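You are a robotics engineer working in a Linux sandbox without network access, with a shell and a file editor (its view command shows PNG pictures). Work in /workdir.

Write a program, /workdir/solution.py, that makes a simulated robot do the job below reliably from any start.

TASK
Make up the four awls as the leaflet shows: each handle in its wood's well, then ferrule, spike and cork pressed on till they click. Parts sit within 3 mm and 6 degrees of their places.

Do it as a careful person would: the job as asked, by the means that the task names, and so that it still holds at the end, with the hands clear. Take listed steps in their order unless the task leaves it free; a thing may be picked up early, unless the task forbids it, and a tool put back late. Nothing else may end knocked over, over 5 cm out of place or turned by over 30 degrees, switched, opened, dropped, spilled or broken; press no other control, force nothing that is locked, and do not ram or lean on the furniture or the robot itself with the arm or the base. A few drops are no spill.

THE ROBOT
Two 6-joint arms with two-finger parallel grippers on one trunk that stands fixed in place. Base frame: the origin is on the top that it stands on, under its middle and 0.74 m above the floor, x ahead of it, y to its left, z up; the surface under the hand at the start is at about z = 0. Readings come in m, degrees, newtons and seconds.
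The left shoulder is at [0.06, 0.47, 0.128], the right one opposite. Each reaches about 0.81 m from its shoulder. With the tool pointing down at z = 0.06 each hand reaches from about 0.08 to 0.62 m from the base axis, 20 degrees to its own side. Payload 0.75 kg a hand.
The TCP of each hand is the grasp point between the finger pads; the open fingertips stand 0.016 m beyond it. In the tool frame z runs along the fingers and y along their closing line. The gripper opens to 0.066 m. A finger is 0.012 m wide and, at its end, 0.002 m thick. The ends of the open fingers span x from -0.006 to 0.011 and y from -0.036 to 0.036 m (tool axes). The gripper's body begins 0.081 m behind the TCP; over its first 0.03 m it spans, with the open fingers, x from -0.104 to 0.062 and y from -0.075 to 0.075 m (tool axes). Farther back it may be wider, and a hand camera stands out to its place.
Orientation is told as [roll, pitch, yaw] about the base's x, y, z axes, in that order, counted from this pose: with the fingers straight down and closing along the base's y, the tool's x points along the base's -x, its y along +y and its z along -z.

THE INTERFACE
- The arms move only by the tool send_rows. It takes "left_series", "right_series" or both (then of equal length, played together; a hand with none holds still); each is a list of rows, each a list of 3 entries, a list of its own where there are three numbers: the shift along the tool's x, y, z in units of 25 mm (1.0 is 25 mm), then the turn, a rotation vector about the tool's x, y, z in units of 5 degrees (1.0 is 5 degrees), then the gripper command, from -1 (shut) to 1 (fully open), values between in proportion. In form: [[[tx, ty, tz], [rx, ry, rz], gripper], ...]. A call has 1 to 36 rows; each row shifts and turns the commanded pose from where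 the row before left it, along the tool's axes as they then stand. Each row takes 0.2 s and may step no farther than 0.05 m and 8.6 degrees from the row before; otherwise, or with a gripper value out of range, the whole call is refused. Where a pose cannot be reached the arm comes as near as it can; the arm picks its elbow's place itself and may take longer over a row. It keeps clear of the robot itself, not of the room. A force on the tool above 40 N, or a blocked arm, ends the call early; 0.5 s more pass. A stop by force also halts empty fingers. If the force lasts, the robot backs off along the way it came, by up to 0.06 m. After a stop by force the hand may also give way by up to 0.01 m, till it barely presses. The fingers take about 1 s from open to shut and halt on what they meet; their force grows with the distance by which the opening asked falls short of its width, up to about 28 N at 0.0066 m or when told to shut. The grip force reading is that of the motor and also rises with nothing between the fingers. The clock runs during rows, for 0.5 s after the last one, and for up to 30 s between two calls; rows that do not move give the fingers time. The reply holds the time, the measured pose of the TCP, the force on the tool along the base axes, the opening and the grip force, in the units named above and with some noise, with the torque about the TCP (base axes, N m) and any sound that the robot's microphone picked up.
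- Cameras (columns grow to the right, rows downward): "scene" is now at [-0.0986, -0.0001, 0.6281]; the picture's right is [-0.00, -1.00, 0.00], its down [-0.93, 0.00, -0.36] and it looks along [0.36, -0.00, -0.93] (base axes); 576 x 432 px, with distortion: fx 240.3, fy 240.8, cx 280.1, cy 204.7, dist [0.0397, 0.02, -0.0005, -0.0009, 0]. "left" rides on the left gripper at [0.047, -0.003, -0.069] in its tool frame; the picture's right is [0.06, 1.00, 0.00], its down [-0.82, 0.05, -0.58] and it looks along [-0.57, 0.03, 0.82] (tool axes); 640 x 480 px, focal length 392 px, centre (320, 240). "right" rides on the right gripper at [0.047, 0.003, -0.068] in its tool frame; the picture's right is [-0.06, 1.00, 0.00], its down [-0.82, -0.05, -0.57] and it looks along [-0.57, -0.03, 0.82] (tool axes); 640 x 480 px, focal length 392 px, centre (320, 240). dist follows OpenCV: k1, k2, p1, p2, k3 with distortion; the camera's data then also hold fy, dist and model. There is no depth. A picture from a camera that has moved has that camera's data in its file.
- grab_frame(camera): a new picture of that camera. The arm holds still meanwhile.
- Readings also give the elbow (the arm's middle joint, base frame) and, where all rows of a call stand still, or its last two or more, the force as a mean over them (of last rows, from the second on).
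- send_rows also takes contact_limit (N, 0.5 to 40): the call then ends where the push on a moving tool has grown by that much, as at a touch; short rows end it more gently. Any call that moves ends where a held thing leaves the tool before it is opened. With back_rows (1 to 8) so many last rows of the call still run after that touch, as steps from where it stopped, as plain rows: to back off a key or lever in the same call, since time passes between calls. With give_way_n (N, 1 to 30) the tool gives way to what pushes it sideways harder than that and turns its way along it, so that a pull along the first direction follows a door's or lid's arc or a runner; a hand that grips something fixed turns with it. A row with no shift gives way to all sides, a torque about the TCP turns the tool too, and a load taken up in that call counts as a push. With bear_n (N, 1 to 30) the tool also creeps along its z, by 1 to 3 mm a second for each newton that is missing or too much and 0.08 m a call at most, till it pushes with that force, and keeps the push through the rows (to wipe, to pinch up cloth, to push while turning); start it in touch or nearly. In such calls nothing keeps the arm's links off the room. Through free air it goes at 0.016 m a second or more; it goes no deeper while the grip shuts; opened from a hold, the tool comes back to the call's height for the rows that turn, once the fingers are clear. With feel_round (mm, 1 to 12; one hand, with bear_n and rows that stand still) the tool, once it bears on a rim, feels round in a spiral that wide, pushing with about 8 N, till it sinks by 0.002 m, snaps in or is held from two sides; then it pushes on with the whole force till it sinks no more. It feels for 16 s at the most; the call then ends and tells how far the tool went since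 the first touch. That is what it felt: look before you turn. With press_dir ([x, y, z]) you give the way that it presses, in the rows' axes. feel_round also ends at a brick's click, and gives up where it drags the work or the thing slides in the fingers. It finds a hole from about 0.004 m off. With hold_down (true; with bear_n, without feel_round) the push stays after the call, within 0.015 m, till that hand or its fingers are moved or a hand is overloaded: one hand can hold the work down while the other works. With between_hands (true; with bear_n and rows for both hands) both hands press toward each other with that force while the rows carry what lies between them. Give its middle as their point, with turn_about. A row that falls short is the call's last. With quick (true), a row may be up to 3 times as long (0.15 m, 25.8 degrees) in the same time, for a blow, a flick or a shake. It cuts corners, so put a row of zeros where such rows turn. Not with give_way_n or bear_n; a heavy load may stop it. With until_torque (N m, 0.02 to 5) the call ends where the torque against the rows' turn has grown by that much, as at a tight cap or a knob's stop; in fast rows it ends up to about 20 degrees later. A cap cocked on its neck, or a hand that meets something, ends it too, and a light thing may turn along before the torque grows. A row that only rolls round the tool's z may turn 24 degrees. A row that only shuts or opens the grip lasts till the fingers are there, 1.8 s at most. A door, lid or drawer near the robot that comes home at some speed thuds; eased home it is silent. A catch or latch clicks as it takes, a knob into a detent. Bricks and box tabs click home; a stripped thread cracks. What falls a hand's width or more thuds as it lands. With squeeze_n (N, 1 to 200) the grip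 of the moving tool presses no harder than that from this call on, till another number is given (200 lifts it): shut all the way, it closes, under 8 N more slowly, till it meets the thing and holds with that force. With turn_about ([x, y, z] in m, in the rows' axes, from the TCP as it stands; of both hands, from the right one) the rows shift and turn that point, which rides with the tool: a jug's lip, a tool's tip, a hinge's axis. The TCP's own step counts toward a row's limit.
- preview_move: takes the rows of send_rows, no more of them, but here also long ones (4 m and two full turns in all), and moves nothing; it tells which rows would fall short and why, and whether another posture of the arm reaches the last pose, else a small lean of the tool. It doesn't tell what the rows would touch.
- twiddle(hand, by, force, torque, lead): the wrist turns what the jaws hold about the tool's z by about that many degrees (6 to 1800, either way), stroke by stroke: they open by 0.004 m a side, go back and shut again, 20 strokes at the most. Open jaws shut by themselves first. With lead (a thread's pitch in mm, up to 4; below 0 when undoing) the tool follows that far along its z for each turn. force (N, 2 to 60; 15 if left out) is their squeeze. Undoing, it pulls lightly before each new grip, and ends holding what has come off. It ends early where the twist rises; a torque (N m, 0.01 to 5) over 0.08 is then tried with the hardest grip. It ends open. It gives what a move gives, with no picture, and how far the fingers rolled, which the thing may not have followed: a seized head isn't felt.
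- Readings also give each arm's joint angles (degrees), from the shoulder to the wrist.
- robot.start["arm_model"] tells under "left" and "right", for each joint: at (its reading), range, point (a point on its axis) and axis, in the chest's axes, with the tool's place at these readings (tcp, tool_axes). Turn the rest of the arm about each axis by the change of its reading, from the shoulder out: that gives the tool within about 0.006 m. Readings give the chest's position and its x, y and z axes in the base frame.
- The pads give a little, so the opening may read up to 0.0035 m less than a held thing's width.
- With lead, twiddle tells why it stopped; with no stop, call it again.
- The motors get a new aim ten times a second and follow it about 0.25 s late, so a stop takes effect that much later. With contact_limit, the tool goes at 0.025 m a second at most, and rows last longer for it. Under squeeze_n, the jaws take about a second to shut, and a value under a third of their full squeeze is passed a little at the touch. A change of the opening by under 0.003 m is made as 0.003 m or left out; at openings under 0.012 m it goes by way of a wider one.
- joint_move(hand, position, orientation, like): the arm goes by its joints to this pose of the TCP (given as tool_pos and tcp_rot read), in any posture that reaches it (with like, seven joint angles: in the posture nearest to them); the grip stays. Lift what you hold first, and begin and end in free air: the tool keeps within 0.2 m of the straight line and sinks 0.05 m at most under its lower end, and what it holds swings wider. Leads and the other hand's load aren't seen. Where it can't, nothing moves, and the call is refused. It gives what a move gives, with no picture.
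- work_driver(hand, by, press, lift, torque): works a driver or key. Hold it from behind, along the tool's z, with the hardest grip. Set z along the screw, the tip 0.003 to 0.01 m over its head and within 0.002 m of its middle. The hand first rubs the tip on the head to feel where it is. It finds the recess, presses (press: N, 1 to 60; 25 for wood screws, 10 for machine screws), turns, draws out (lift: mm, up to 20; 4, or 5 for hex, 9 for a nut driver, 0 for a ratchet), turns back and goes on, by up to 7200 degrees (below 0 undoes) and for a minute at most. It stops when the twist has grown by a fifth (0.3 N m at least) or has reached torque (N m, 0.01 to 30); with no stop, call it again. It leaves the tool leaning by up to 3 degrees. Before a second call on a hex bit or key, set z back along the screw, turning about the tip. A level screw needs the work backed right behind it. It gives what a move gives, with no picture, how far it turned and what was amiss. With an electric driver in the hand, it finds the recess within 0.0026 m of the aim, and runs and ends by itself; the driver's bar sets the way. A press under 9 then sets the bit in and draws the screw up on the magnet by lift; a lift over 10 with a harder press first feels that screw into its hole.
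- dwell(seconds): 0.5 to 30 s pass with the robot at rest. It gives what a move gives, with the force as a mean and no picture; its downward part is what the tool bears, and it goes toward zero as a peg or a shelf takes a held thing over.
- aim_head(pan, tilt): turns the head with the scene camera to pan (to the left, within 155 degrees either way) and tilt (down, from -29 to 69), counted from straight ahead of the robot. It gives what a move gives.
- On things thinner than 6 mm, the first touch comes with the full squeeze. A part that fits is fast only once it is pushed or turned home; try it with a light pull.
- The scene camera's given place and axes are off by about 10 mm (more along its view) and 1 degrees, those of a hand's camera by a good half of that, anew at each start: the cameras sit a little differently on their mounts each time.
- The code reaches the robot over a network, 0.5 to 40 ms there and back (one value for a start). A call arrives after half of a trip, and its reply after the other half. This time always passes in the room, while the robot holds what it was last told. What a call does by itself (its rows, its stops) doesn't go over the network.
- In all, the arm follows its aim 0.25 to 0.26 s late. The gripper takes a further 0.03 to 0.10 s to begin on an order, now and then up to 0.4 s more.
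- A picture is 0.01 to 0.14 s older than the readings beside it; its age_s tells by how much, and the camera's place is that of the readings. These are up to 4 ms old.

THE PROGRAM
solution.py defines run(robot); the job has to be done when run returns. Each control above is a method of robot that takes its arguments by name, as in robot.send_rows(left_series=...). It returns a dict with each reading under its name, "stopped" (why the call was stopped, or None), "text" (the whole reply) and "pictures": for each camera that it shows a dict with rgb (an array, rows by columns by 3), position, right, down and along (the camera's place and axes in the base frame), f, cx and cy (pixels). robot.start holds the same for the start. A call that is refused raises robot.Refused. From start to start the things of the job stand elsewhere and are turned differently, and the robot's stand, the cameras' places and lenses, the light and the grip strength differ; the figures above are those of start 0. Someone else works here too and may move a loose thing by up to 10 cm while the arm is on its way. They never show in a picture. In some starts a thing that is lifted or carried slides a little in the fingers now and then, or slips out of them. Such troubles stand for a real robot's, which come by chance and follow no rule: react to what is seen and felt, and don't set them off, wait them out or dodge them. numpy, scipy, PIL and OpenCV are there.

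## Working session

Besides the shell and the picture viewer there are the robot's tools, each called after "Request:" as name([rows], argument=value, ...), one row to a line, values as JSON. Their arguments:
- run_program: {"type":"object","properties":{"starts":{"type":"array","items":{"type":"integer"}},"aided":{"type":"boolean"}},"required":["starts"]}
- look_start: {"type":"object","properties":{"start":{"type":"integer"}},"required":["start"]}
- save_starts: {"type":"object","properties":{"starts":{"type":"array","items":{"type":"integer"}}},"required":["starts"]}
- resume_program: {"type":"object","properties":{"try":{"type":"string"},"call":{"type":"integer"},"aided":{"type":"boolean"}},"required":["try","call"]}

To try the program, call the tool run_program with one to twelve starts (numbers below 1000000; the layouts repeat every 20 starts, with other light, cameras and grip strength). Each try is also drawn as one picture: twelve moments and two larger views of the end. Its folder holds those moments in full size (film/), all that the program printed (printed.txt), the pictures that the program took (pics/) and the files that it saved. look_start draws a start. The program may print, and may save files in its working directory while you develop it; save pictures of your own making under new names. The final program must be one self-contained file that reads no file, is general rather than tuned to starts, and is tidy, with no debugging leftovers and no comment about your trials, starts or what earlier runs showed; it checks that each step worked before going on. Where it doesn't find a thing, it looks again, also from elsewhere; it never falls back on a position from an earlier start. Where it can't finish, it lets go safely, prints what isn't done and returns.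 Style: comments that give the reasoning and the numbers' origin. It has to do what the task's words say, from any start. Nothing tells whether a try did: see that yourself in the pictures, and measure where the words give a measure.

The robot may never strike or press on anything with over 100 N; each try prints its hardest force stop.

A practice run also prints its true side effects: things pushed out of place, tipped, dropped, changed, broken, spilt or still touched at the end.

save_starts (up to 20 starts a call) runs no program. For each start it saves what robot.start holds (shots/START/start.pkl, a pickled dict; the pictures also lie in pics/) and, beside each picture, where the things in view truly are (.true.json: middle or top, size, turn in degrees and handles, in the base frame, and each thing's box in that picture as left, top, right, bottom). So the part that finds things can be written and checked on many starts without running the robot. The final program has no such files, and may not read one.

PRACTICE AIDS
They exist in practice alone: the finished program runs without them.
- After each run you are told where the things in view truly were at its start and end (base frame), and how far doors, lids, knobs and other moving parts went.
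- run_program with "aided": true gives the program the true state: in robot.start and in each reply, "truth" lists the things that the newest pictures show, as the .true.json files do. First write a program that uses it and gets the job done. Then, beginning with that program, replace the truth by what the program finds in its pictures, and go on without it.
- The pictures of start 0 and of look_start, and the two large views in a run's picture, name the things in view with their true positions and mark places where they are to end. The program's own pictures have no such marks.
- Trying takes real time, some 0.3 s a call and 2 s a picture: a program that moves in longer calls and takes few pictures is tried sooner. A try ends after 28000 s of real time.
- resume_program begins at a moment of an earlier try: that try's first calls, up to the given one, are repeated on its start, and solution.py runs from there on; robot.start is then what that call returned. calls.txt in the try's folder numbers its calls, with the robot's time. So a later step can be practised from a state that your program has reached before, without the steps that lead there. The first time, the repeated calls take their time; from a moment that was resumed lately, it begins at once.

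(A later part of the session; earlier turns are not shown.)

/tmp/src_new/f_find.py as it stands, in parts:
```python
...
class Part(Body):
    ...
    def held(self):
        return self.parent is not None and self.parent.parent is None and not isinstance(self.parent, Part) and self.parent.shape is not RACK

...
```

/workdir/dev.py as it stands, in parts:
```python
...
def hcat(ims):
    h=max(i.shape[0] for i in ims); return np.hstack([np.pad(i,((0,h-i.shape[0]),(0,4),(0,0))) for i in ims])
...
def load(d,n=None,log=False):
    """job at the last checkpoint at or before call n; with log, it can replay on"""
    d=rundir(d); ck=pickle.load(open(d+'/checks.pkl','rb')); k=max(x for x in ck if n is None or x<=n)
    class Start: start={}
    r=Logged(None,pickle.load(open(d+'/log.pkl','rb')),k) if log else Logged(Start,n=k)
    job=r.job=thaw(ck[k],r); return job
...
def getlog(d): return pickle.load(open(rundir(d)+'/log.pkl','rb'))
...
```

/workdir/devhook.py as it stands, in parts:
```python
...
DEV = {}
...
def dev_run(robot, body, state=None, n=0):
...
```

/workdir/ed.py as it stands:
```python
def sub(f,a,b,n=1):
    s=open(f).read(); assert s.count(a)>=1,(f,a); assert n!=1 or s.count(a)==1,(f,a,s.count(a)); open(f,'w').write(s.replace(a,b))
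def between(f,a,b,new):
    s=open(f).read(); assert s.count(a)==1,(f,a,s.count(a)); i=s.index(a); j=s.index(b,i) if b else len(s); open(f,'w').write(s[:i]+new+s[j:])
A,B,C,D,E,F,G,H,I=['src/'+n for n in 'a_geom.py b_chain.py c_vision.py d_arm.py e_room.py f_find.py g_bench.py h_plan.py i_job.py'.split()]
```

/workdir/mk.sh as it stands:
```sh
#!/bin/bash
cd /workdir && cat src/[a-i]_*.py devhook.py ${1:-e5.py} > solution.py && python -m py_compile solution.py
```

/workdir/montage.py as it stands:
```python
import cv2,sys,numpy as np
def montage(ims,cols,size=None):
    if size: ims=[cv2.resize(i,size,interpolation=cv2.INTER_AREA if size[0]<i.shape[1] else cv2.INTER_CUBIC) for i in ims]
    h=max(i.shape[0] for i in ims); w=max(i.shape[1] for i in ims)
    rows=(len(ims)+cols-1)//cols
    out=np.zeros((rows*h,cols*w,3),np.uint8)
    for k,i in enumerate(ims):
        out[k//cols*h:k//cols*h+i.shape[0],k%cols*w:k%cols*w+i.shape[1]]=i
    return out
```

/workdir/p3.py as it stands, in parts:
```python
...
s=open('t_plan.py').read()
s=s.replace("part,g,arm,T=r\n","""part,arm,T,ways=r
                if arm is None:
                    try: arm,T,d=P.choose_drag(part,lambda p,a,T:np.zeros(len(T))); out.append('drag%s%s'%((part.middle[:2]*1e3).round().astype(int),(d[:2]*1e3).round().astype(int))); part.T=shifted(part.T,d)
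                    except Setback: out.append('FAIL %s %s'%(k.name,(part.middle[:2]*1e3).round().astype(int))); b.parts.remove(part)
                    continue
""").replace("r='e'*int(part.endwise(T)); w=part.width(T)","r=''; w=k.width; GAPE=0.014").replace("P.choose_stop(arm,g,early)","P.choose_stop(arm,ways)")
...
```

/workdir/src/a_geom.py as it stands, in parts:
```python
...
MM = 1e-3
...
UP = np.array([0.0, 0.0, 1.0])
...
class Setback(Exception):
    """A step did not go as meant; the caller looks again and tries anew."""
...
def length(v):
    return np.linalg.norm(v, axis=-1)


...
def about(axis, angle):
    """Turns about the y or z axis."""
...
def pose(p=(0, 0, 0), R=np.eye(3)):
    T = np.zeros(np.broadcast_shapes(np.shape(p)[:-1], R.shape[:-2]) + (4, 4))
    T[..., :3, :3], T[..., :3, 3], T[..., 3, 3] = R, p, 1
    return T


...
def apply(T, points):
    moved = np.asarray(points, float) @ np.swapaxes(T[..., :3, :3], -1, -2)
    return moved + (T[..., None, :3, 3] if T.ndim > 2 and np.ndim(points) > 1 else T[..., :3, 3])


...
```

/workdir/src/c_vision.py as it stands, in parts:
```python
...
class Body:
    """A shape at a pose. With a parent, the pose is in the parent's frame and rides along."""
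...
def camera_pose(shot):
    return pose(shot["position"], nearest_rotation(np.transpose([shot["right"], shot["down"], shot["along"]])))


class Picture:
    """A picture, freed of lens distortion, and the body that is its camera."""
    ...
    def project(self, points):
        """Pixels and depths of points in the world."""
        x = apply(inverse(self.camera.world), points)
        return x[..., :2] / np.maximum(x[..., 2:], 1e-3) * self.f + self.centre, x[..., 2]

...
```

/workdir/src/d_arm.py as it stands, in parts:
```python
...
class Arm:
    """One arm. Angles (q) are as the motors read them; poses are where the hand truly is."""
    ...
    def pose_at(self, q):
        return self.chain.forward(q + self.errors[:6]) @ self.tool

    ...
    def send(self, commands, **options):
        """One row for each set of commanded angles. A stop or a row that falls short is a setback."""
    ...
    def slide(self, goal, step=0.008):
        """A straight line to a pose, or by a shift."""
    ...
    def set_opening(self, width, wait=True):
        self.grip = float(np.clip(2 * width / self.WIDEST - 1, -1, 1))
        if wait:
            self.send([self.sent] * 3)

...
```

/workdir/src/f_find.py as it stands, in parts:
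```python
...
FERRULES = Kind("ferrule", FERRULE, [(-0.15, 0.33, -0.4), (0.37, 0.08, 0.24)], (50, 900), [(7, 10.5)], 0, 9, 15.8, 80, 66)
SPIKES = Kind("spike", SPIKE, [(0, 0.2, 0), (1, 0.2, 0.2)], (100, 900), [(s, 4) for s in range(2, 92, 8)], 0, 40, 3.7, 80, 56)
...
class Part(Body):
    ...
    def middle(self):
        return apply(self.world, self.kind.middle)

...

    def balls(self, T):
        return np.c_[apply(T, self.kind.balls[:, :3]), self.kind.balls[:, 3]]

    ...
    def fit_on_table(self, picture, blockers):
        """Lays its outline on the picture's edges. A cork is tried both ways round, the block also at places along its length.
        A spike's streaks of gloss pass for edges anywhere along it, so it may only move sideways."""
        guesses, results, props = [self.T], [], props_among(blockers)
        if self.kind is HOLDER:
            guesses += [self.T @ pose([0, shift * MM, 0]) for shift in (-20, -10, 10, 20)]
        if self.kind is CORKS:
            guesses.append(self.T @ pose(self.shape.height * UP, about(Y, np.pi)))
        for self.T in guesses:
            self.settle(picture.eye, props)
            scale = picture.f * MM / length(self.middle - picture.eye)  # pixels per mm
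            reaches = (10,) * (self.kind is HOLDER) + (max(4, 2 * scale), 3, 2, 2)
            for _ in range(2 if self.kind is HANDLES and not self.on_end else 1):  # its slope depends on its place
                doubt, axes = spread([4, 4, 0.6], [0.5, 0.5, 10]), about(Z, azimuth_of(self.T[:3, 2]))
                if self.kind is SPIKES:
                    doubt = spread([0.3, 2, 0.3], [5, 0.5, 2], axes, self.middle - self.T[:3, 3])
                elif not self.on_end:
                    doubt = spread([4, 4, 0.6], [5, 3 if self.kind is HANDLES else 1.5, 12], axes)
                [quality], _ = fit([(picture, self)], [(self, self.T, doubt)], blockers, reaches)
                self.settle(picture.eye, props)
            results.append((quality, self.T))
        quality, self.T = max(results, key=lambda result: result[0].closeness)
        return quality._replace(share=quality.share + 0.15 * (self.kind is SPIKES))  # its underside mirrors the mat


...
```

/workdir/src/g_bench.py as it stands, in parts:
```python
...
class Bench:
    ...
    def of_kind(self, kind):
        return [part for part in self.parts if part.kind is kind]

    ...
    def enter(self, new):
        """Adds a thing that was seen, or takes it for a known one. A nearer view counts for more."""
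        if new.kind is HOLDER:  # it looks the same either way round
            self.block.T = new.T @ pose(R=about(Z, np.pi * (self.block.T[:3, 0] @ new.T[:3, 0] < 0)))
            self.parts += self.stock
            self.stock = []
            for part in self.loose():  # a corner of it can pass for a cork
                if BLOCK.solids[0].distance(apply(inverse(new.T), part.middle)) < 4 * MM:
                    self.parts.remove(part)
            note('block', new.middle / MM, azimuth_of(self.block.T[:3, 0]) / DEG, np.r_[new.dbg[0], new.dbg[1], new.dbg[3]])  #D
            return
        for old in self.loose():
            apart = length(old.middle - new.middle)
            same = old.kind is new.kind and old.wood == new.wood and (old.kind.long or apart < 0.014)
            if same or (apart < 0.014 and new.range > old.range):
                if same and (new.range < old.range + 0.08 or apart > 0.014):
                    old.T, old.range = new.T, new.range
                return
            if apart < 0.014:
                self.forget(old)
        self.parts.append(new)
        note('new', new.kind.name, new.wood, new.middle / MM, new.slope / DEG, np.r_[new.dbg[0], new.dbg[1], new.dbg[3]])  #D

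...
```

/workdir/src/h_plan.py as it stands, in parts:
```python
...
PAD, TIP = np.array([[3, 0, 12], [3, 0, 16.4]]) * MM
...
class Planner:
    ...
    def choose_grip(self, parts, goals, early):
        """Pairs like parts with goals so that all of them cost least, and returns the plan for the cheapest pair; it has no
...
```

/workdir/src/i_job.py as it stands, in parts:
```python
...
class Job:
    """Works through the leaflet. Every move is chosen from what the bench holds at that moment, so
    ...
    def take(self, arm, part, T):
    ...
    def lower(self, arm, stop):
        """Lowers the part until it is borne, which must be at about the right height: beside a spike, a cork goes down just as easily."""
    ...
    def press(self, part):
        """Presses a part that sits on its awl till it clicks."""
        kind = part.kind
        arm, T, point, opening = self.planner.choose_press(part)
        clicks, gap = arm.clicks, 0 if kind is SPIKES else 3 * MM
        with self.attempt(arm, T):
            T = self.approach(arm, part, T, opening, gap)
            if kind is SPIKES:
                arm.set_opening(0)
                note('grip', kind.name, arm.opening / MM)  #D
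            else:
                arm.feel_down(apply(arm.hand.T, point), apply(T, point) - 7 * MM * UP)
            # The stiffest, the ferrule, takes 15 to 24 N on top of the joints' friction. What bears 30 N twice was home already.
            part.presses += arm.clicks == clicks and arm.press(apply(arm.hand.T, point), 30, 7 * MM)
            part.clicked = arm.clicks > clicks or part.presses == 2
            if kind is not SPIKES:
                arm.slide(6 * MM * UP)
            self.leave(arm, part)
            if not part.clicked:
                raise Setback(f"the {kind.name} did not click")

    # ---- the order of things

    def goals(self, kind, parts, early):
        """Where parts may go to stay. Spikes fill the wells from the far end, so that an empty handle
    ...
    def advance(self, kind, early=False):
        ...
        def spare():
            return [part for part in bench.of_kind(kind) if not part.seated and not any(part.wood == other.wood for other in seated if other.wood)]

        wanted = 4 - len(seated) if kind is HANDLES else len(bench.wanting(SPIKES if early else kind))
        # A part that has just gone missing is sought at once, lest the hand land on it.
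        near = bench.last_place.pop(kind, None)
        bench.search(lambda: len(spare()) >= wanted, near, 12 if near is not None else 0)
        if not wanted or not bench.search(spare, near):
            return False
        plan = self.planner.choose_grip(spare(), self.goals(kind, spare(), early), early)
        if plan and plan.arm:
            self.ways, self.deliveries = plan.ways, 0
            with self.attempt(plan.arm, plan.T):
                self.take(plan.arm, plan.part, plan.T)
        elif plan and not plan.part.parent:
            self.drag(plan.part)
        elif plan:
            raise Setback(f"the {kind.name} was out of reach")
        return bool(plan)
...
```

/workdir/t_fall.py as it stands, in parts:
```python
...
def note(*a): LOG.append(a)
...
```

```bash
cd /workdir && cat src/d_arm.py src/e_room.py
```

```text
# ---------------------------------------------------------------- calibration and arm motion

class Calibration:
    """A Kalman filter for what the readings get wrong. Per arm it holds an offset for each joint and
    a small twist of the tool, and then the place and turn of the rack, which is screwed down and so
    serves as the target in every picture that shows it."""

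    # The hand is said to be 2 to 6 degrees off; most of that is in the wrist.
    ARM_DOUBT = np.r_[np.radians([1.2, 0.5, 0.6, 3, 2.5, 2.5]), [0.5 * MM] * 3, [0.35 * DEG] * 3]
    RACK_DOUBT = np.r_[0.02, 0.02, 0.2 * MM, 2 * DEG]
    # What constant offsets leave unexplained in a single posture.
    POSTURE_DOUBT = np.r_[[0.4 * MM] * 3, [0.12 * DEG] * 3]

    def __init__(self):
        self.x = np.r_[np.zeros(26), RACK_HEIGHT, 0]
        self.P = np.diag(np.r_[self.ARM_DOUBT, self.ARM_DOUBT, self.RACK_DOUBT] ** 2)
        self.rack = Body(RACK, np.eye(4))

    def place_rack(self, T):
        self.x[[24, 25, 27]] = *T[:2, 3], azimuth_of(T[:3, 0])
        self.rack.T = pose(self.x[24:27], about(Z, self.x[27]))

    def fix_rack(self):
        """From here on the rack defines the frame, so that what has been found stays where it is."""
        self.P -= self.P[:, 24:] @ np.linalg.solve(self.P[24:, 24:], self.P[24:])

    def update(self, arm, picture, blockers):
        """Fits the rack in a hand's picture and corrects the hand's pose by it. Tells whether the rack was seen."""
        rack, hand = self.rack.T, arm.hand.T
        arm_to_rack = carry(rack[:3, 3] - hand[:3, 3])
        H = np.zeros((6, 28))
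        H[:3, 24:27], H[5, 27] = np.eye(3), 1
        H[:, arm.slot] = -arm_to_rack @ np.c_[arm.chain.jacobian(arm.q + arm.errors[:6], hand[:3, 3]), np.kron(np.eye(2), hand[:3, :3])]
        S = H @ self.P @ H.T + arm_to_rack @ np.diag(self.POSTURE_DOUBT ** 2) @ arm_to_rack.T
        seen, reaches = Body(RACK, rack), (7, 5, 3, 2, 2)
        if np.sqrt(S.diagonal()[:3].max()) > 2 * MM:
            ray = unit(rack[:3, 3] - picture.eye)
            guesses = [nudged(rack, np.r_[ray * depth * MM, 0, 0, yaw * DEG]) for depth in (-15, 0, 15) for yaw in (-4, 0, 4)]
            seen.T, reaches = picture.search(seen, blockers, 70, guesses, blur=4)[1], (14, 10) + reaches
        [quality], C = fit([(picture, seen)], [(seen, rack, np.linalg.inv(S))], blockers, reaches)
        if quality.share < 0.75 or quality.count < 75:
            return False
        K = self.P @ H.T @ np.linalg.inv(S)
        self.x += K @ twist_to(rack, seen.T)
        self.P -= K @ (S - C) @ K.T
        self.rack.T = pose(self.x[24:27], about(Z, self.x[27]))
        # What remains belongs to this posture: the hand takes it up until it next travels.
        arm.correct(self.rack.T @ inverse(seen.T) @ hand)
        return True


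class Arm:
    """One arm. Angles (q) are as the motors read them; poses are where the hand truly is."""

    # The wrist keeps 22 degrees from its singularity. Beyond 76 degrees toward the other shoulder
    # the upper arm meets the trunk, and with the elbow bent by less than 26 the height is unsteady.
    LOW, HIGH = np.radians([[-75.5, -50, 26, -165, 22, -165], [100, 70, 148, 165, 120, 165]])
    STIFFNESS = np.array([43, 265, 227, 78, 37, 10.4])  # the joints are springs; N m per radian, measured in presses
    NIMBLE = [1, 3, 4]  # the shoulder and the wrist's first two joints, which make the small moves
    WIDEST = 0.066

    def __init__(self, robot, side, calibration):
        self.robot, self.side, self.calibration = robot, side, calibration
        self.outward = 1 if side == "left" else -1
        self.slot = slice(0, 12) if side == "left" else slice(12, 24)
        self.chain = Chain(robot.start["arm_model"][side], np.array(robot.start["chest position"]))
        self.hand, self.local, self.corrected, self.held = Body(None, np.eye(4)), np.eye(4), False, None
        self.sighted = set()  # the awls that it has seen in this posture
        self.grip, self.clicks = 1.0, 0
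        # The tool's readings are off by a steady twist of about a millimetre. The sums are for its least-squares
        # estimate, and begin with the weight of a guess of zero.
        self.bias, self.sums = np.zeros(6), np.c_[0.05 * np.eye(3), np.zeros((3, 2))]
        self.take(robot.start)
        self.aim, self.sent = self.chain.forward(self.q), self.q
        self.first = self.read, camera_pose(robot.start["pictures"][side])
        self.camera = Body(None, self.mount, self.hand)

    # ---- where it is

    @property
    def errors(self):
        return self.calibration.x[self.slot]

    @property
    def mount(self):
        """The camera's pose on the tool, as the robot tells it."""
        return inverse(nudged(self.first[0], -self.bias)) @ self.first[1]

    @property
    def tool(self):
        return pose(self.errors[6:9], turn(self.errors[9:])) @ self.local

    def pose_at(self, q):
        return self.chain.forward(q + self.errors[:6]) @ self.tool

    def solve(self, T):
        return self.chain.solve(T @ inverse(self.tool)) - self.errors[:6]

    def spare(self, q):
        """How far the angles are inside their limits; below zero, they are outside."""
        q = q * [self.outward, 1, 1, 1, 1, 1]
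        return np.minimum(q - self.LOW, self.HIGH - q)

    def correct(self, T):
        """Takes T as the hand's true pose in this posture; None goes back to the calibration."""
        self.local, self.corrected, self.sighted = np.eye(4), T is not None, set()
        if self.corrected:
            self.local = inverse(self.pose_at(self.q)) @ T
        self.hand.T = self.pose_at(self.q)

    def take(self, reply):
        R = Rotation.from_euler("xyz", reply[self.side + "_tcp_rot"], degrees=True).as_matrix() @ attitude(0, 0)
        self.read, self.angles = pose(reply[self.side + "_tool_pos"], R), reply[self.side + "_joint angles"]
        self.q = self.chain.solve(nudged(self.read, -self.bias))
        self.opening = reply[self.side + "_opening"]
        self.clicks += "snap" in str(reply.get("heard"))
        self.hand.T, self.hand.shape = self.pose_at(self.q), finger_shape(self.opening)

    def picture(self):
        """Takes a picture. The camera's place is free of the readings' bias, which thus shows as the hand turns."""
        reply = self.robot.grab_frame(camera=self.side)
        shot = reply["pictures"][self.side]
        self.clicks += "snap" in str(reply.get("heard"))
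        turned = np.eye(3) - self.read[:3, :3] @ self.first[0][:3, :3].T
        miss = twist_to(camera_pose(shot) @ inverse(self.first[1]) @ self.first[0], self.read)
        self.sums += turned.T @ np.c_[turned, miss[:3], miss[3:]]
        self.bias = np.linalg.solve(self.sums[:, :3], self.sums[:, 3:]).T.ravel()
        self.q = self.chain.solve(camera_pose(shot) @ inverse(self.mount))  # the joints creep between calls
        self.hand.T = self.pose_at(self.q)
        return Picture(shot, self.camera)

    def find_fingers(self, picture):
        """Shifts the camera on its mount until the fingers are where the picture shows them."""
        fingers = Body(self.hand.shape, self.hand.T)
        self.camera.T = self.mount
        ray = unit(fingers.T[:3, 3] - picture.eye)
        seen = picture.search(fingers, [], 110, [shifted(fingers.T, ray * k * MM) for k in range(-30, 31, 2)], blur=3)[1]
        self.camera.world = self.hand.T @ inverse(seen) @ self.camera.world
        [quality], _ = fit([(picture, self.hand)], [(self.camera, self.hand.T @ self.mount, spread(6, 0.4))], [], (8, 5, 3, 2, 2))
        return quality.share > 0.8

    # ---- how it moves

    def send(self, commands, **options):
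        """One row for each set of commanded angles. A stop or a row that falls short is a setback."""
        for first in range(0, len(commands), 36):
            rows, aim = [], self.aim
            for T in self.chain.forward(np.array(commands[first:first + 36])):
                step = (twist_to(aim, T).reshape(2, 3) @ aim[:3, :3] / [[0.025], [5 * DEG]]).round(7)
                rows.append([*step.tolist(), self.grip])
                aim = T
            reply = self.robot.send_rows(**{self.side + "_series": rows}, **options)
            self.take(reply)
            if reply["stopped"] or "out of reach" in reply["text"]:
                self.aim, self.sent = self.chain.forward(self.q), self.q
                raise Setback(reply["stopped"] or "a pose was out of reach")
            self.aim = aim
        self.sent = commands[-1]

    @staticmethod
    def band(q):
        """The middle and half the width of the band of commands within which friction keeps the joints at these angles.
        Shoulder and elbow sag under the arm's weight. The figures (degrees) are a least-squares fit to small moves in many postures."""
        sag = 0.14 + 1.04 * np.sin(q[1]) + 0.65 * np.sin(q[1] + q[2])
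        return q - np.radians([0, sag, 0.29, 0, 0, 0]), np.radians([0.1, 0.44 + 0.53 * abs(sag), 0.35, 0.07, 0.15, 0.19])

    def follow(self, path, fine=False):
        """Goes through these angles. Each joint's command keeps to the band's edge while the joint moves, and
        for two more rows as it lags. Then it returns to the middle, where the joint does not creep on."""
        path = np.array([self.q, *path] + [path[-1]] * 3)
        steps = np.diff(path, axis=0)
        moving = np.sign(steps) * (np.abs(steps) > 0.004 * DEG)
        way = moving.copy()
        for lag in (1, 2):
            way[lag:] = np.where(way[lag:], way[lag:], moving[:-lag])
        middle, half = np.swapaxes([self.band(q) for q in path[1:]], 0, 1)
        commands = middle + way * half
        if fine:  # the robot ignores steps of about a millimetre, unless the tool also turns a little
            commands[-3::-2, 5] -= 1 * DEG
        self.send(commands)

    def swing(self, corners):
        """Straight lines in joint space, in rows of at most 30 mm and 6 degrees, halting at each corner."""
        path = []
        for a, b in zip([self.q, *corners], corners):
            T = self.chain.forward(np.linspace(a, b, 21))
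            steps = np.array([length(twist_to(A, B).reshape(2, 3)) for A, B in zip(T, T[1:])])
            rows = int(20 * (steps / [0.03, 6 * DEG]).max()) + 2
            path += [*np.linspace(a, b, rows + 1)[1:], b]
        self.follow(path[:-1])

    def slide(self, goal, step=0.008):
        """A straight line to a pose, or by a shift."""
        begin = self.hand.T
        twist = np.r_[goal, 0, 0, 0] if np.ndim(goal) == 1 else twist_to(begin, goal)
        rows = int(max(length(twist[:3]) / step, length(twist[3:]) / (4 * DEG))) + 2
        path = self.solve(np.array([nudged(begin, twist * k / rows) for k in range(1, rows + 1)]))
        if self.spare(path[-1]).min() < min(-8 * DEG, self.spare(self.q).min() - 2 * DEG):
            raise Setback("a pose was beyond the joints' limits")
        before = self.q  #D
        self.follow(path, fine=True)
        note('slid', twist_to(self.chain.forward(path[-1]), self.chain.forward(self.q)) * TW, (self.q - path[-1]) / DEG * 10, (path[-1] - before) / DEG)  #D

    def trim(self, point, goal):
        """Takes a point that rides with the hand to a goal nearby. The wrist's first two joints line it up, then the
        shoulder moves alone: these have little play, and friction holds the others."""
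        J = self.chain.jacobian(self.q + self.errors[:6], point)[:3]
        wrist, shoulder = np.zeros((2, 6))
        shoulder[1], *wrist[3:5] = np.linalg.solve(J[:, self.NIMBLE], goal - point)
        shares = np.linspace(0, 1, 3 + int(length(J @ shoulder) / 0.003))[:, None]
        self.follow([self.q + wrist / 2, self.q + wrist, *(self.q + wrist + shoulder * shares)], fine=True)

    def feel_down(self, point, spot):
        """Lowers a point that rides with the hand to a spot, in steps so short that it presses with only some 4 N if it lands
        on something first. Tells whether it did."""
        grip, stalls = apply(inverse(self.hand.T), point), 0
        while point[2] > spot[2] + 1 * MM and stalls < 2:
            self.trim(point, np.r_[spot[:2], point[2] - 3.5 * MM])
            before, point = point, apply(self.hand.T, grip)
            stalls += before[2] - point[2] < 1.5 * MM
            note('felt', (point - spot) / MM, self.robot.last[self.side + '_force'])  #D
        return stalls == 2

    def press(self, point, force, depth):
        """Pushes down with a point that rides with the hand, 3 N more at each step. Sideways drift is steered against. It ends
        at a click, after sinking by depth, or on sliding off. Tells whether it was borne up to the full force instead."""
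        clicks, grip = self.clicks, apply(inverse(self.hand.T), point)
        rock = np.r_[np.zeros(5), 1.5 * DEG]  # makes the robot take small steps, as in follow
        middle, half = self.band(self.q)
        self.sent = middle - half * np.sign(self.chain.jacobian(self.q, point)[2]) * [0, 1, 1, 0, 1, 0]
        borne = False
        with suppress(Setback):  # the robot stops by itself at 40 N, or if the part gets away from the fingers
            for _ in range(round(force / 3)):
                now = apply(self.hand.T, grip)
                J = self.chain.jacobian(self.q + self.errors[:6], now)[:3]
                step = J.T @ (-3 * UP) / self.STIFFNESS
                step[self.NIMBLE] += 0.7 * np.linalg.solve(J[:, self.NIMBLE], (point - now) * [1, 1, 0])
                self.send([self.sent + step / 2 + rock, self.sent + step, self.sent + step + rock, self.sent + step])
                note('press', 3 * (_ + 1), (apply(self.hand.T, grip) - point) / MM, self.robot.last[self.side + '_force'], self.opening, self.clicks > clicks)  #D
                moved = apply(self.hand.T, grip) - point
                borne = self.clicks == clicks and -moved[2] < depth and length(moved[:2]) < 2.5 * MM
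                if not borne:
                    break
            self.relax()
        return borne

    def relax(self):
        """Takes the push off whatever the hand bears on."""
        self.send(np.linspace(self.sent, self.band(self.q)[0], 5)[1:])

    def set_opening(self, width, wait=True):
        self.grip = float(np.clip(2 * width / self.WIDEST - 1, -1, 1))
        if wait:
            self.send([self.sent] * 3)

    def get_in_step(self):
        """Rows count from the commanded pose, which is not told and strays over long moves; a joint move sets it to a known one."""
        sent = self.band(self.q)[0]
        aim = self.chain.forward(sent)
        told = nudged(aim, self.bias)
        angles = Rotation.from_matrix(told[:3, :3] @ attitude(0, 0)).as_euler("xyz", degrees=True)
        with suppress(self.robot.Refused):  # then nothing has changed
            self.take(self.robot.joint_move(hand=self.side, position=told[:3, 3].tolist(), orientation=angles.tolist(), like=self.angles))
            self.sent, self.aim = sent, aim


# ---------------------------------------------------------------- obstacles and paths

def edge_points(corners, pairs, spacing):
    return np.vstack([segment(corners[a], corners[b], int(length(corners[a] - corners[b]) / spacing) + 2, 0, 1)[0]
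                      for a, b in pairs])


BOX_EDGES = [(a, a + bit) for bit in (1, 2, 4) for a in range(8) if not a & bit]
# The gripper's body, measured in one hand's pictures of the other: a bar that carries the fingers, and a block
# that stands out opposite the camera.
PALM = [Convex(box_corners(*ends) * MM) for ends in (((-35, -75, -151), (32, 75, -77)), ((-106, -25, -151), (0, 25, -88)))]
PALM_POINTS = np.unique(np.vstack([edge_points(box.corners, BOX_EDGES, 0.04) for box in PALM]).round(5), axis=0)
# A finger as a wedge from its tip to the body; y counts from the pad.
FINGER = Convex(np.array([[x, y, z] for xs, ys, z in (((-3, 9), (0, 2), 16.4), ((-38, 31), (0, 40), -77))
                          for x in xs for y in ys]) * MM)
FINGER_POINTS = np.unique(edge_points(FINGER.corners, [(0, 4), (1, 5), (2, 6), (3, 7)], 0.012).round(5), axis=0)


class Room:
    """Everything that an arm can run into: solids (bodies made of convex pieces) and balls."""

    def __init__(self, arms, fixtures, parts):
        self.arms, self.fixtures, self.parts = arms, fixtures, parts

    @property
    def solids(self):
        return self.fixtures + [part for part in self.parts if not len(part.kind.balls)]

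    @staticmethod
    def links(arm, q):
        """Balls along the forearm, at the wrist and round the camera: centres and radii."""
        _, elbow, wrist = arm.chain.frames(q + arm.errors[:6])
        centres = [elbow + (wrist - elbow) * k for k in np.linspace(0, 1, 7)]
        centres += [apply(arm.pose_at(q), p) for p in ([0, 0, -0.16], [0.052, 0, -0.078])]
        return np.stack(centres, -2), np.r_[np.full(8, 0.055), 0.02]

    def robot_balls(self, arm, other_arm=True):
        """The head's mast, the arms' bases and the other arm, as (x, y, z, radius)."""
        balls = [[0, 0, 0.015, 0.055]] + [[-0.13 * z, 0, z, 0.048] for z in np.arange(0.05, 0.6, 0.04)]
        for other in self.arms:
            balls += [[*other.chain.shoulder[:2], z, radius] for z, radius in ((-0.03, 0.115), (0.05, 0.075), (0.12, 0.08))]
            if other is not arm and other_arm:
                balls += [*np.column_stack(self.links(other, other.q)), [*apply(other.hand.T, [-0.02, 0, -0.08]), 0.14]]
        return np.array(balls)

    def outer_points(self, arm, T, opening, load):
        """Balls on the fingers, the palm (which counts as 3 mm larger) and the load: centres and radii."""
        fingers = np.vstack([(FINGER_POINTS + [0, opening / 2, 0]) * [1, side, 1] for side in (1, -1)])
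        own = np.vstack([np.c_[fingers, np.zeros(len(fingers))], np.c_[PALM_POINTS, np.full(len(PALM_POINTS), 3 * MM)], load])
        return apply(T, own[:, :3]), own[:, 3]

    def clearance(self, arm, q, opening, skip=(), landing=False):
        """The least distance between the arm, at each of these angles, and anything but skip. A landing is
        planned ahead: the other arm will have made way, and fingers and load may near the table."""
        T = arm.pose_at(q)
        balls = np.vstack([self.robot_balls(arm, not landing)]
                          + [part.balls(part.world) for part in self.parts if part not in skip and part is not arm.held])
        load = arm.held.balls(arm.held.T) if arm.held and not landing else np.zeros((0, 4))
        own, links = self.outer_points(arm, T, opening, load), self.links(arm, q)
        points, radii = np.concatenate([own[0], links[0]], 1), np.r_[own[1], links[1]]
        gaps = [(points[..., 2] - radii)[:, 2 * len(FINGER_POINTS) if landing else 0:]]
        # Only what comes near the box round all the points can matter.
        lo, hi = points.min(0).min(0), points.max(0).max(0)
        balls = balls[length(np.clip(balls[:, :3], lo, hi) - balls[:, :3]) < balls[:, 3] + 0.11]
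        for body in self.solids:
            for solid in body.shape.solids if body not in skip else []:
                planes = solid.planes @ inverse(body.world)
                if (box_corners(lo, hi) @ planes[:, :3].T + planes[:, 3]).min(0).max() < 0.11:
                    gaps.append((planes[:, :3] @ points.reshape(-1, 3).T + planes[:, 3:]).max(0).reshape(len(q), -1) - radii)
        rounded = slice(len(own[1]) - len(load), None)
        between = cdist(points[:, rounded].reshape(-1, 3), balls[:, :3]).reshape(*points[:, rounded].shape[:2], len(balls)) - balls[:, 3]
        local = apply(inverse(T), balls[:, :3])
        local[..., 1] = np.abs(local[..., 1])
        gaps += [between.min(2, initial=1) - radii[rounded], FINGER.distance(local - [0, opening / 2, 0]) - balls[:, 3]]
        gaps += [box.distance(local) - balls[:, 3] - 3 * MM for box in PALM]
        return np.min([gap.min(1, initial=1) for gap in gaps], axis=0)

    def route(self, arm, goal):
        """Corners of a path to the goal angles. Swinging the shoulder back lifts the hand nearly straight
        up and is possible in any posture, so paths rise that way, cross over and come down again."""
        def raised(q, angle):
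            return q - np.array([0, min(angle * DEG, q[1] - arm.LOW[1]), 0, 0, 0, 0])

        def tightness(corners):
            """By how much the path falls short of 25 mm clearance, and of a height at which it passes over
            any loose thing (0.1 m at most) that has not been seen; near its ends, less will do."""
            q = np.vstack([np.linspace(a, b, int(np.abs(b - a).max() / (1.5 * DEG)) + 2) for a, b in zip(corners, corners[1:])])
            T, gap = arm.pose_at(q), self.clearance(arm, q, arm.opening)
            points, radii = self.outer_points(arm, T, arm.opening, arm.held.balls(arm.held.T) if arm.held else np.zeros((0, 4)))
            height, tcp = (points[..., 2] - radii).min(1), T[:, :3, 3]
            wanted = np.min([gap[end] + 0.15 * length(tcp - tcp[end]) for end in (0, -1)], axis=0)
            lofty = np.min([height[end] + length((tcp - tcp[end])[:, :2]) for end in (0, -1)], axis=0)
            return max((np.minimum(wanted, 0.025) - gap).max(), (np.minimum(lofty, 0.11) - height).max() / 2)

        rises = sorted(((a, b) for a in (0, 6, 13, 22, 34) for b in (0, 6, 13, 22, 34)), key=sum)
        routes = [[raised(arm.q, a), raised(goal, b)] for a, b in rises]
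        drawn_in = [np.r_[q[0], np.radians([-25, 110]), (arm.q[3:] + goal[3:]) / 2] for q in (arm.q, goal)]
        routes += [[raised(arm.q, a), *drawn_in, raised(goal, b)] for a, b in rises if a and b]
        best = None
        for corners in routes:
            corners = [arm.q] + [b for a, b in zip([arm.q, *corners], [*corners, goal]) if np.abs(b - a).max() > 1e-6]
            short = tightness(corners) if len(corners) > 1 else 0
            if best is None or short < best[0] - 1 * MM:
                best = short, corners[1:]
            if short < 2 * MM:
                break
        if best[0] > 12 * MM:
            raise Setback("there was no free path")
        return best[1]

    def travel(self, arm, goal):
        """Takes the hand to a pose by a free path, after the other arm has made way."""
        for other in self.arms:
            if other is not arm and np.abs(other.q - self.home(other)).max() > 8 * DEG:
                self.park(other)
        arm.correct(None)
        arm.swing(self.route(arm, arm.solve(goal)) or [arm.q])
        arm.get_in_step()

    @staticmethod
    def home(arm):
        """Drawn in before its own shoulder, clear of the other arm's work and of the head's view."""
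        return arm.chain.solve(pose(arm.chain.shoulder + [0.2, 0, 0.14], attitude(0, 0)))

    def park(self, arm):
        arm.correct(None)
        arm.swing(self.route(arm, self.home(arm)) or [arm.q])
```

```bash
cd /workdir && cat > /tmp/a.py <<'E'
from dev import *
ims=[]
for run,ns in (('040_start18',range(240,280)),('040_start34',range(255,295))):
    log=getlog(run); row=[]
    for n in ns:
        if n in log and log[n][0]=='grab_frame':
            rep=log[n][2]; cam=log[n][1]['camera']; s=rep['pictures'][cam]
            rgb=cv2.imdecode(np.frombuffer(s['rgb'],'u1'),1)
            pic=Picture(dict(s,rgb=rgb),Body(None,camera_pose(s)))
            fs=[t for t in rep.get('truth') or [] if 'ferrule' in t['name'] and t['centre'][2]<0.02]
            if not fs: continue
            t=min(fs,key=lambda t:length(np.array(t['centre'])-pic.eye))
            d=length(np.array(t['centre'])-pic.eye)
            if d>0.14: continue
            u=pic.project(np.array(t['centre']))[0].astype(int); h=90
            u=np.clip(u,h,pic.size-h)
            im=np.clip(rgb[u[1]-h:u[1]+h,u[0]-h:u[0]+h,::-1]*1.3,0,255).astype('u1')
            im=cv2.resize(im,None,fx=2,fy=2,interpolation=cv2.INTER_CUBIC)[::-1,::-1].copy()
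            cv2.putText(im,'%d t%d'%(n,t['tilt']),(5,20),0,0.6,(255,255,255),2); row.append(im)
    ims.append(hcat(row[:4]))
w=max(i.shape[1] for i in ims)
cv2.imwrite('v/m.png',np.vstack([np.pad(i,((0,4),(0,w-i.shape[1]),(0,0))) for i in ims]))
E
./py /tmp/a.py && echo ok
```

```text
ok
```

View /workdir/v/m.png

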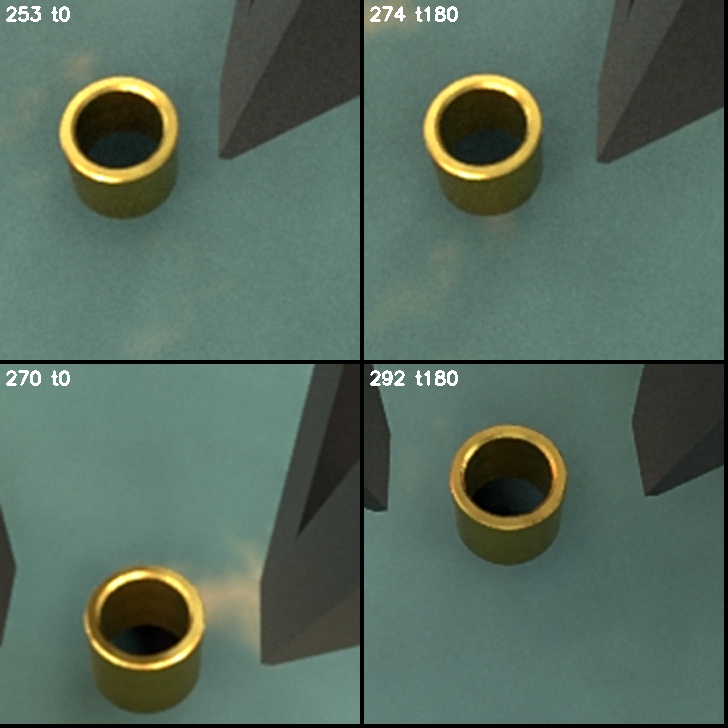

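```bash
cd /workdir && cat lg.sh; ./lg.sh 040_start27 315 470 'slid|look|felt|trim' | cut -c1-170 | head -80
```

```text
#!/bin/bash
awk -F'[][]' "\$2>=$2 && \$2<=$3" runs/$1/printed.txt | grep -v "${4:- slid \|look \|approach}" | cut -c1-140
[315] DROPPED ferrule [308.4  83.7 132.6]
[317] SETBACK dropped on purpose
[318] forget ferrule [308.5  83.2 132.4]
[319] slid [-0.5 -0.5 -1.3  0.0  0.1 -0.1] [-0.5  0.8  1.2 -0.7 -1.4  0.3] [ 0.0 -0.5 -6.8 -0.0  7.4  0.3]
[324] look left True [-0.3  0.3 -0.4  0.1 -0.1 -0.0]
[324] vacancy ferrule [264.0  44.7  83.0] 0.09
[324] vacancy ferrule [263.2 174.1  80.6] 0.66
[324] vacancy ferrule [263.9 108.4  83.1] 0
[324] new ferrule None [334.1  77.0   8.4] 0.00 [ 1.0  1.0  0.8 77.0  0.6]
[324] costs [ 3.2  2.8  3.2  1.3  0.9  1.3 99.0 99.0 99.0] 11
[324] plan ferrule [ 49.7 209.6   7.0] left 0.87 -25 to [263.9 172.6]
[327] look left False [0.0 0.0 0.0 0.0 0.0 0.0]
[327] see ferrule 0.80
[327] approach ferrule True [0.3 0.8 0.0 0.0 0.0 0.0]
[328] slid [ 0.8  0.5 -0.5  0.1 -0.1 -0.1] [ 1.0  0.6 -0.1  2.3  0.3  0.0] [  1.3   7.5   6.3  -4.4 -11.5   9.4]
[329] look left False [0.0 0.0 0.0 0.0 0.0 0.0]
[329] see ferrule 0.83
[329] approach ferrule False [0.1 0.8 0.0 0.0 0.0 0.0]
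[330] slid [ 0.7  0.3 -0.3  0.4  0.0  0.1] [ 0.7  1.8 -2.2  4.6  2.9 -5.1] [ 0.6  5.1  2.3 -3.7 -5.9  6.0]
[330] trim [-0.8 -0.4  0.3]
[331] grip ferrule 16.00
[332] slid [ 0.8 -0.4  0.3 -0.2 -0.2 -0.0] [ 0.8 -0.9 -0.1  0.5 -1.2  1.4] [ 0.0 -0.9 -0.3  0.7  1.0 -1.0]
[333] slid [ 1.7 -0.1  0.6 -0.1 -0.2 -0.0] [ 2.5 -0.8 -1.2  2.4  1.0  0.6] [-1.0 -7.4 -3.6  4.5  8.8 -8.3]
[334] look left False [0.0 0.0 0.0 0.0 0.0 0.0]
[334] held 0.98 [ 0.3 -0.1 -1.8 -0.8 -0.1 -0.0]
[334] stop True [263.9 172.6  76.0] [-0.0 -0.0  1.0] 0.50 q [-54.1  34.0  76.6  -3.5  92.8  -7.2]
[337] look left True [ 0.0 -0.0 -0.4  0.1  0.0  0.0]
[337]   slid handle 0.83 0.83
[337] base 0.83 [  0.0  31.9 -22.3] [-0.2 -0.0]
[337]   slid ferrule 0.83 0.87
[337] held 0.83 [-0.1 -0.1 -1.2 -0.3  0.1 -0.0]
[338] slid [-0.4 -0.0 -1.7  0.3  0.1 -0.1] [-0.9  2.3  0.3  0.8 -0.2 -0.4] [ 0.5  3.4  3.7 -0.5 -6.8  0.9]
[339]   slid handle 0.88 0.88
[339] base 0.88 [ -0.1  32.3 -22.2] [-0.2 -0.0]
[339]   slid ferrule 0.89 0.89
[339] held 0.89 [-0.1 -0.2 -1.3 -0.9  0.1  0.0]
[339] line up [0.1 0.4 1.6] axis [0.1 0.4]
[340] felt [ 0.2 -0.1  4.5] [1.1, -0.8, -1.2]
[341] felt [0.2 0.2 1.7] [-0.4, -0.4, -0.2]
[342] felt [-0.1 -0.1 -3.0] [0.1, -0.1, -1.4]
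[342] dipped 0 0.00 [-0.1 -0.1 -9.0] [0.1, -0.1, -1.4]
[343] held 0.96 [-0.1  0.1 -0.5  0.0  0.0  0.0]
[343] dipped seen [-0.0  0.1 -7.6]
[344] felt [-0.4  0.7  8.7] [1.2, -1.6, 0.5]
[345] felt [-0.1  0.3  8.4] [1.7, -1.6, 7.3]
[346] felt [-0.1  0.2  8.3] [-0.6, 0.5, 7.2]
[349] slid [-0.9 -1.4  1.1 -0.3 -0.2 -0.1] [-2.2 -2.0 -0.1 -0.5 -2.1 -0.9] [-0.1 -3.8 -5.8 -0.1  9.6 -0.4]
[350]   slid handle 0.89 0.89
[350]   slid ferrule 0.90 0.59
[350] base 0.89 part 0.90 [-0.1  0.7 66.0] [0.2 0.1]
[350] see ferrule 0.90
[350] press plan left 0.20 -5.00
[350] press plan right 1.43 35.00
[353] look left True [ 0.2  0.1 -0.5  0.0  0.0  0.0]
[353]   slid handle 0.63 0.63
[353] wedged? 0.63 0.53 [ -0.9  33.9 -21.1] [ 1.5 -3.2]
[353]   slid ferrule 0.87 0.88
[353] base 0.63 part 0.87 [-0.3 -0.2 66.2] [-0.0 -0.1]
[353] see ferrule 0.87
[353] approach ferrule True [ 0.0 -1.0  0.2  0.0  0.0  0.0]
[354] slid [-0.9  1.0 -0.7  0.3  0.2  0.2] [-0.1  0.2  1.3 -0.2  2.0 -2.1] [ -0.2   5.1   5.0  -0.0 -10.0  -0.5]
[355]   slid handle 0.83 0.83
[355]   slid ferrule 0.90 0.90
[355] base 0.83 part 0.90 [-0.3 -0.2 66.2] [ 0.2 -0.2]
[355] see ferrule 0.90
[355] approach ferrule False [-0.0  0.4  0.1  0.0  0.0  0.0]
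[356] slid [-0.6  1.1 -0.6  0.3  0.0  0.0] [-0.5 -0.2  1.6  1.3  1.0 -1.1] [-0.0  2.9  1.3  0.0 -4.5  0.2]
[356] trim [ 0.5 -1.1  0.6]
[357] trim [ 0.6 -0.5 -2.7]
[359] felt [ 0.3 -0.1  6.1] [0.0, -0.4, 0.6]
[360] felt [ 0.7 -0.5  5.7] [-0.2, 1.1, 5.7]
[361] felt [ 0.6 -0.7  5.7] [-1.6, 2.7, 3.0]
[362] press 3 [ 0.3 -0.5 -0.1] [2.4, -2.8, 13.9] 0.01 False
[363] press 6 [ 0.1 -0.3 -0.3] [2.1, -2.3, 15.1] 0.01 False
[364] press 9 [ 0.1 -0.0 -0.4] [1.7, -4.2, 17.3] 0.01 False
[365] press 12 [-0.0 -0.0 -0.7] [2.2, -2.7, 21.5] 0.01 False
[366] !! None snap
[366] press 15 [-0.4  0.7 -1.3] [2.2, -3.2, 22.0] 0.01 True
[368] slid [ 0.4 -0.7  1.5 -0.2 -0.0 -0.2] [ 0.3 -0.7 -2.2 -0.7  1.0  3.0] [ 0.0 -0.4 -0.7 -0.0  1.1  0.0]
[370] slid [-1.2  1.5  2.1 -0.4 -0.1 -0.2] [ 0.3 -6.8  4.1 -0.9 -1.0  2.2] [ 0.1 -5.7 -4.2 -0.0  9.9  0.3]
```

```bash
cd /workdir && grep -H "!!" runs/0[23]*/printed.txt | grep -v "snap" | cut -c1-200 | head -40
```

```text
runs/023_start6/printed.txt:[77] !! stopped in row 15 (right hand): the force on the tool passed its limit at 40 N (the readings are from after the stop); the commanded pose is now the measured one No
runs/033_start1/printed.txt:[227] !! stopped in row 4 (left hand): the force on the tool passed its limit at 41 N (the readings are from after the stop); the commanded pose is now the measured one Non
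runs/033_start1/printed.txt:[775] !! None thud
runs/034_start0/printed.txt:[615] !! stopped in row 23 (left hand): the held thing left the tool; the commanded pose is now the measured one None
runs/034_start2/printed.txt:[90] !! stopped in row 9 (left hand): the held thing left the tool; the commanded pose is now the measured one None
runs/035_start3/printed.txt:[327] !! stopped in row 4 (right hand): the force on the tool passed its limit at 40 N (the readings are from after the stop); the commanded pose is now the measured one No
runs/036_start8/printed.txt:[245] !! stopped in row 4 (left hand): the held thing left the tool; the commanded pose is now the measured one None
runs/036_start8/printed.txt:[267] !! stopped in row 3 (left hand): the force on the tool passed its limit at 41 N (the readings are from after the stop); the commanded pose is now the measured one Non
runs/036_start8/printed.txt:[289] !! stopped in row 4 (right hand): the force on the tool passed its limit at 40 N (the readings are from after the stop); the commanded pose is now the measured one No
runs/036_start8/printed.txt:[365] !! stopped in row 4 (left hand): the force on the tool passed its limit at 40 N (the readings are from after the stop); the commanded pose is now the measured one Non
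runs/036_start8/printed.txt:[387] !! stopped in row 4 (right hand): the force on the tool passed its limit at 40 N (the readings are from after the stop); the commanded pose is now the measured one No
runs/036_start8/printed.txt:[615] !! stopped in row 21 (left hand): the held thing left the tool; the commanded pose is now the measured one thud
runs/038_start0/printed.txt:[433] !! stopped in row 7 (right hand): the held thing left the tool; the commanded pose is now the measured one None
```

```bash
cd /workdir && for x in "034_start0 608 622" "034_start2 86 100" "036_start8 241 252" "036_start8 608 622" "038_start0 428 445"; do set -- $x; echo "== $1"; ./lg.sh $1 $2 $3 'slid \|look\|felt\|trim\|approach\|vacancy\|costs' | cut -c1-150 | head -12; done
```

```text
== 034_start0
[610] grip cork 14.90
[613] held 0.92 [-0.7  0.5  1.2 -0.1 -0.3  1.1]
[613] stop False [209.4 138.4   8.7] [ 0.3  1.0 -0.0] 6.98 q [ -66.4   26.8  101.1    4.6   59.6 -145.6]
[615] !! stopped in row 23 (left hand): the held thing left the tool; the commanded pose is now the measured one None
[615] SETBACK stopped in row 23 (left hand): the held thing left the tool; the commanded pose is now the measured one
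[616] forget cork [206.7 134.2  58.1]
[620] new cork None [207.8 122.0  12.0] True [  1.0   1.0   0.9 125.0   0.8]
[620] plan cork [207.8 122.0  12.0] left 0.00 0 to [318.0  72.1]
[622] see cork 0.98
== 034_start2
[88] grip handle 11.40
[90] !! stopped in row 9 (left hand): the held thing left the tool; the commanded pose is now the measured one None
[90] SETBACK stopped in row 9 (left hand): the held thing left the tool; the commanded pose is now the measured one
[91] forget handle [309.7  78.7  91.5]
[95] TRUTH unmodelled boxwood handle [267.0  54.0  33.0] 60
== 036_start8
[241] press 12 [-0.3  1.0 -1.1] [-0.1, 0.3, 14.7] 0.01 False
[242] press 15 [-0.2  0.8 -1.2] [-0.1, 1.7, 19.8] 0.01 False
[243] press 18 [-0.5  0.8 -1.4] [2.5, -3.9, 24.1] 0.01 False
[244] !! None snap
[244] press 21 [ 0.3  1.2 -1.9] [1.7, -2.1, 26.3] 0.01 True
[245] !! stopped in row 4 (left hand): the held thing left the tool; the commanded pose is now the measured one None
[245] SETBACK stopped in row 4 (left hand): the held thing left the tool; the commanded pose is now the measured one
[248] press plan left 0.82 5.00
[248] press plan right 0.95 15.00
[251] base 0.97 part 0.99 [-0.0 -0.2 66.4] [-0.0  0.2]
[251] see ferrule 0.99
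== 036_start8
[609] see cork 0.98
[611] grip cork 15.30
[614] held 0.94 [-0.1  0.3  1.5  0.1 -0.1  0.3]
[614] stop False [184.4 150.9   8.7] [ 0.3  1.0 -0.0] 6.47 q [-71.3  24.2 105.7   7.4  56.1  36.4]
[615] !! stopped in row 21 (left hand): the held thing left the tool; the commanded pose is now the measured one thud
[615] SETBACK stopped in row 21 (left hand): the held thing left the tool; the commanded pose is now the measured one
== 038_start0
[429] base 0.79 [  0.1  97.5 -21.8] [0.1 0.2]
[429] held searched 0.38 0.30
[429] held 0.38 [0.0 0.0 0.0 0.0 0.0 0.0]
[429] line up [ 0.4  2.1 -0.3] axis [-0.1  0.2]
[429] TRUTH unmodelled steel spike [317.0 130.0 101.0] 10
[433] !! stopped in row 7 (right hand): the held thing left the tool; the commanded pose is now the measured one None
[433] SETBACK stopped in row 7 (right hand): the held thing left the tool; the commanded pose is now the measured one
[435] forget spike [317.8 138.0 135.1]
[441] TRUTH unmodelled steel spike [259.0  52.0  27.0] 57
```

```bash
cd /workdir && cat > /tmp/e.py <<'E'
from ed import *
sub(F, '''    def balls(self, T):
        return np.c_''', '''    def turned_over(self):
        return self.T @ pose(self.shape.height * UP, about(Y, np.pi))

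    def balls(self, T):
        return np.c_''')
sub(F, "guesses.append(self.T @ pose(self.shape.height * UP, about(Y, np.pi)))", "guesses.append(self.turned_over())")
sub(G, '''                    old.T, old.range = new.T, new.range
''', '''                    unlike = new.kind is FERRULES and old.T[:3, 2] @ new.T[:3, 2] < -0.5  # its ends look the same
                    old.T, old.range = new.turned_over() if unlike else new.T, new.range
''')
sub(I, '''            # The stiffest, the ferrule, takes 15 to 24 N on top of the joints' friction. What bears 30 N twice was home already.
            part.presses += arm.clicks == clicks and arm.press(apply(arm.hand.T, point), 30, 7 * MM)
            part.clicked = arm.clicks > clicks or part.presses == 2
            if kind is not SPIKES:
''', '''            # The stiffest, the ferrule, takes 15 to 24 N on top of the joints' friction.
            part.presses += arm.clicks == clicks and arm.press(apply(arm.hand.T, point), 30, 7 * MM)
            part.clicked = arm.clicks > clicks
            if part.presses == 2 and kind is FERRULES:  # it clicks only one way up, and after a fall that cannot be seen
                part.T, part.seated, part.presses = part.turned_over(), False, 0
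            elif part.presses == 2:
                print(f"The {kind.name} of the {part.parent.wood.lower()} awl will go no farther, but no click was heard.")
                part.clicked = True
            if kind is not SPIKES:
''')
sub(I, '''        plan = self.planner.choose_grip(spare(), self.goals(kind, spare(), early), early)
''', '''        parts = [part for part in spare() if kind is FERRULES and part.parent] or spare()  # one that is to come off goes first
        plan = self.planner.choose_grip(parts, self.goals(kind, parts, early), early)
''')
E
./py /tmp/e.py && cat > e10.py <<'E'
# drops parts on purpose, to practise the recovery
def run(robot):
    rng = np.random.default_rng(int(robot.start['left_tool_pos'][0] * 1e4 + robot.start['right_tool_pos'][1] * -1e7) + SEED)
    DEV['most'] = 30; drops = {}; send, take = Arm.send, Job.take
    def _take(self, arm, part, T):
        k = part.kind.name; DEV['drop'] = None
        if drops.get(k, 0) < 1 and rng.random() < 0.6:
            drops[k] = drops.get(k, 0) + 1; DEV['drop'] = part.middle[2] + rng.uniform(0.038, 0.05)
        return take(self, arm, part, T)
    def _send(self, commands, **o):
        if self.held and DEV.get('drop'):
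            z = apply(self.pose_at(np.array(commands)) @ self.held.T, self.held.kind.middle)[:, 2]
            if z.max() > DEV['drop']:
                k = int(np.argmax(z > DEV['drop'])) + 1; DEV['drop'] = None
                send(self, commands[:k]); self.set_opening(self.held.kind.width + 0.03)
                note('DROPPED', self.held.kind.name, self.held.middle / MM)
                if self.held.kind.long: self.slide(0.04 * UP)
                self.send([self.sent] * 4); self.set_opening(0)
                raise Setback('dropped on purpose')
        return send(self, commands, **o)
    Arm.send, Job.take = _send, _take
    dev_run(robot, lambda job: job.run())
SEED = 3
E
./mk.sh e10.py && python lint.py; grep -n "def choose_grip" -A12 src/h_plan.py | head -5
```

```text
unused ['BOX_EDGES', 'base64', 'os', 'run']
unused methods ['persistent_id', 'persistent_load']
odd attrs []
152:    def choose_grip(self, parts, goals, early):
153-        """Pairs like parts with goals so that all of them cost least, and returns the plan for the cheapest pair; it has no
154-        arm if none is within reach. Early means that the spikes, which will be in the way, have yet to go on: then there
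155-        is a plan only for a part that had better be moved before."""
156-        unsuited = np.where([[goal.wood == part.wood for goal in goals] for part in parts], 0, np.inf)
```

```bash
cd /workdir && cat > /tmp/a.py <<'E'
from dev import *
import time
for run,n in (('040_start18',345),('040_start34',363)):
    job=load(run,n); b=job.bench
    f=[p for p in b.of_kind(FERRULES) if p.seated and not p.clicked]
    print(run,[(p.presses,p.middle/MM) for p in f])
    p=f[0]; p.T,p.seated,p.presses=p.turned_over(),False,0
    t=time.time(); plan=job.planner.choose_grip([p],job.goals(FERRULES,[p],False),False); print(time.time()-t, plan.arm and plan.arm.side, plan.T[:3,2], apply(plan.T,PAD)/MM, sorted(w[0] for w in plan.ways)[:8])
E
./py /tmp/a.py
```

```text
040_start18 [(np.int64(1), array([368.85,  87.04,  83.06]))]
[323] costs [ 9.74  9.68  9.64 10.01] 228
[323] plan ferrule [368.85  87.04  83.06] left 9.64 120 to [368.86  23.31]
4.242128610610962 left [ 0.81 -0.30 -0.51] [368.83  87.04  83.41] [np.float64(0.0), np.float64(3.5297984785190786), np.float64(3.5299768504068347), np.float64(3.5451780349976127), np.float64(3.6041751971181863), np.float64(3.6161028520924687), np.float64(3.6512179516638277), np.float64(3.782962460390912)]
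040_start34 [(np.int64(1), array([ 368.32, -109.69,   83.40]))]
[343] costs [10.14  9.77 10.23 10.06] 228
[343] plan ferrule [ 368.32 -109.69   83.40] right 9.77 120 to [369.19 -45.46]
3.8877854347229004 right [ 0.82  0.29 -0.49] [ 368.33 -109.67   83.75] [np.float64(0.0), np.float64(3.500368883680592), np.float64(3.5010393954125507), np.float64(3.508115326579093), np.float64(3.522844731280618), np.float64(3.532155187668033), np.float64(3.6578461703468004), np.float64(3.6705982657346903)]
```

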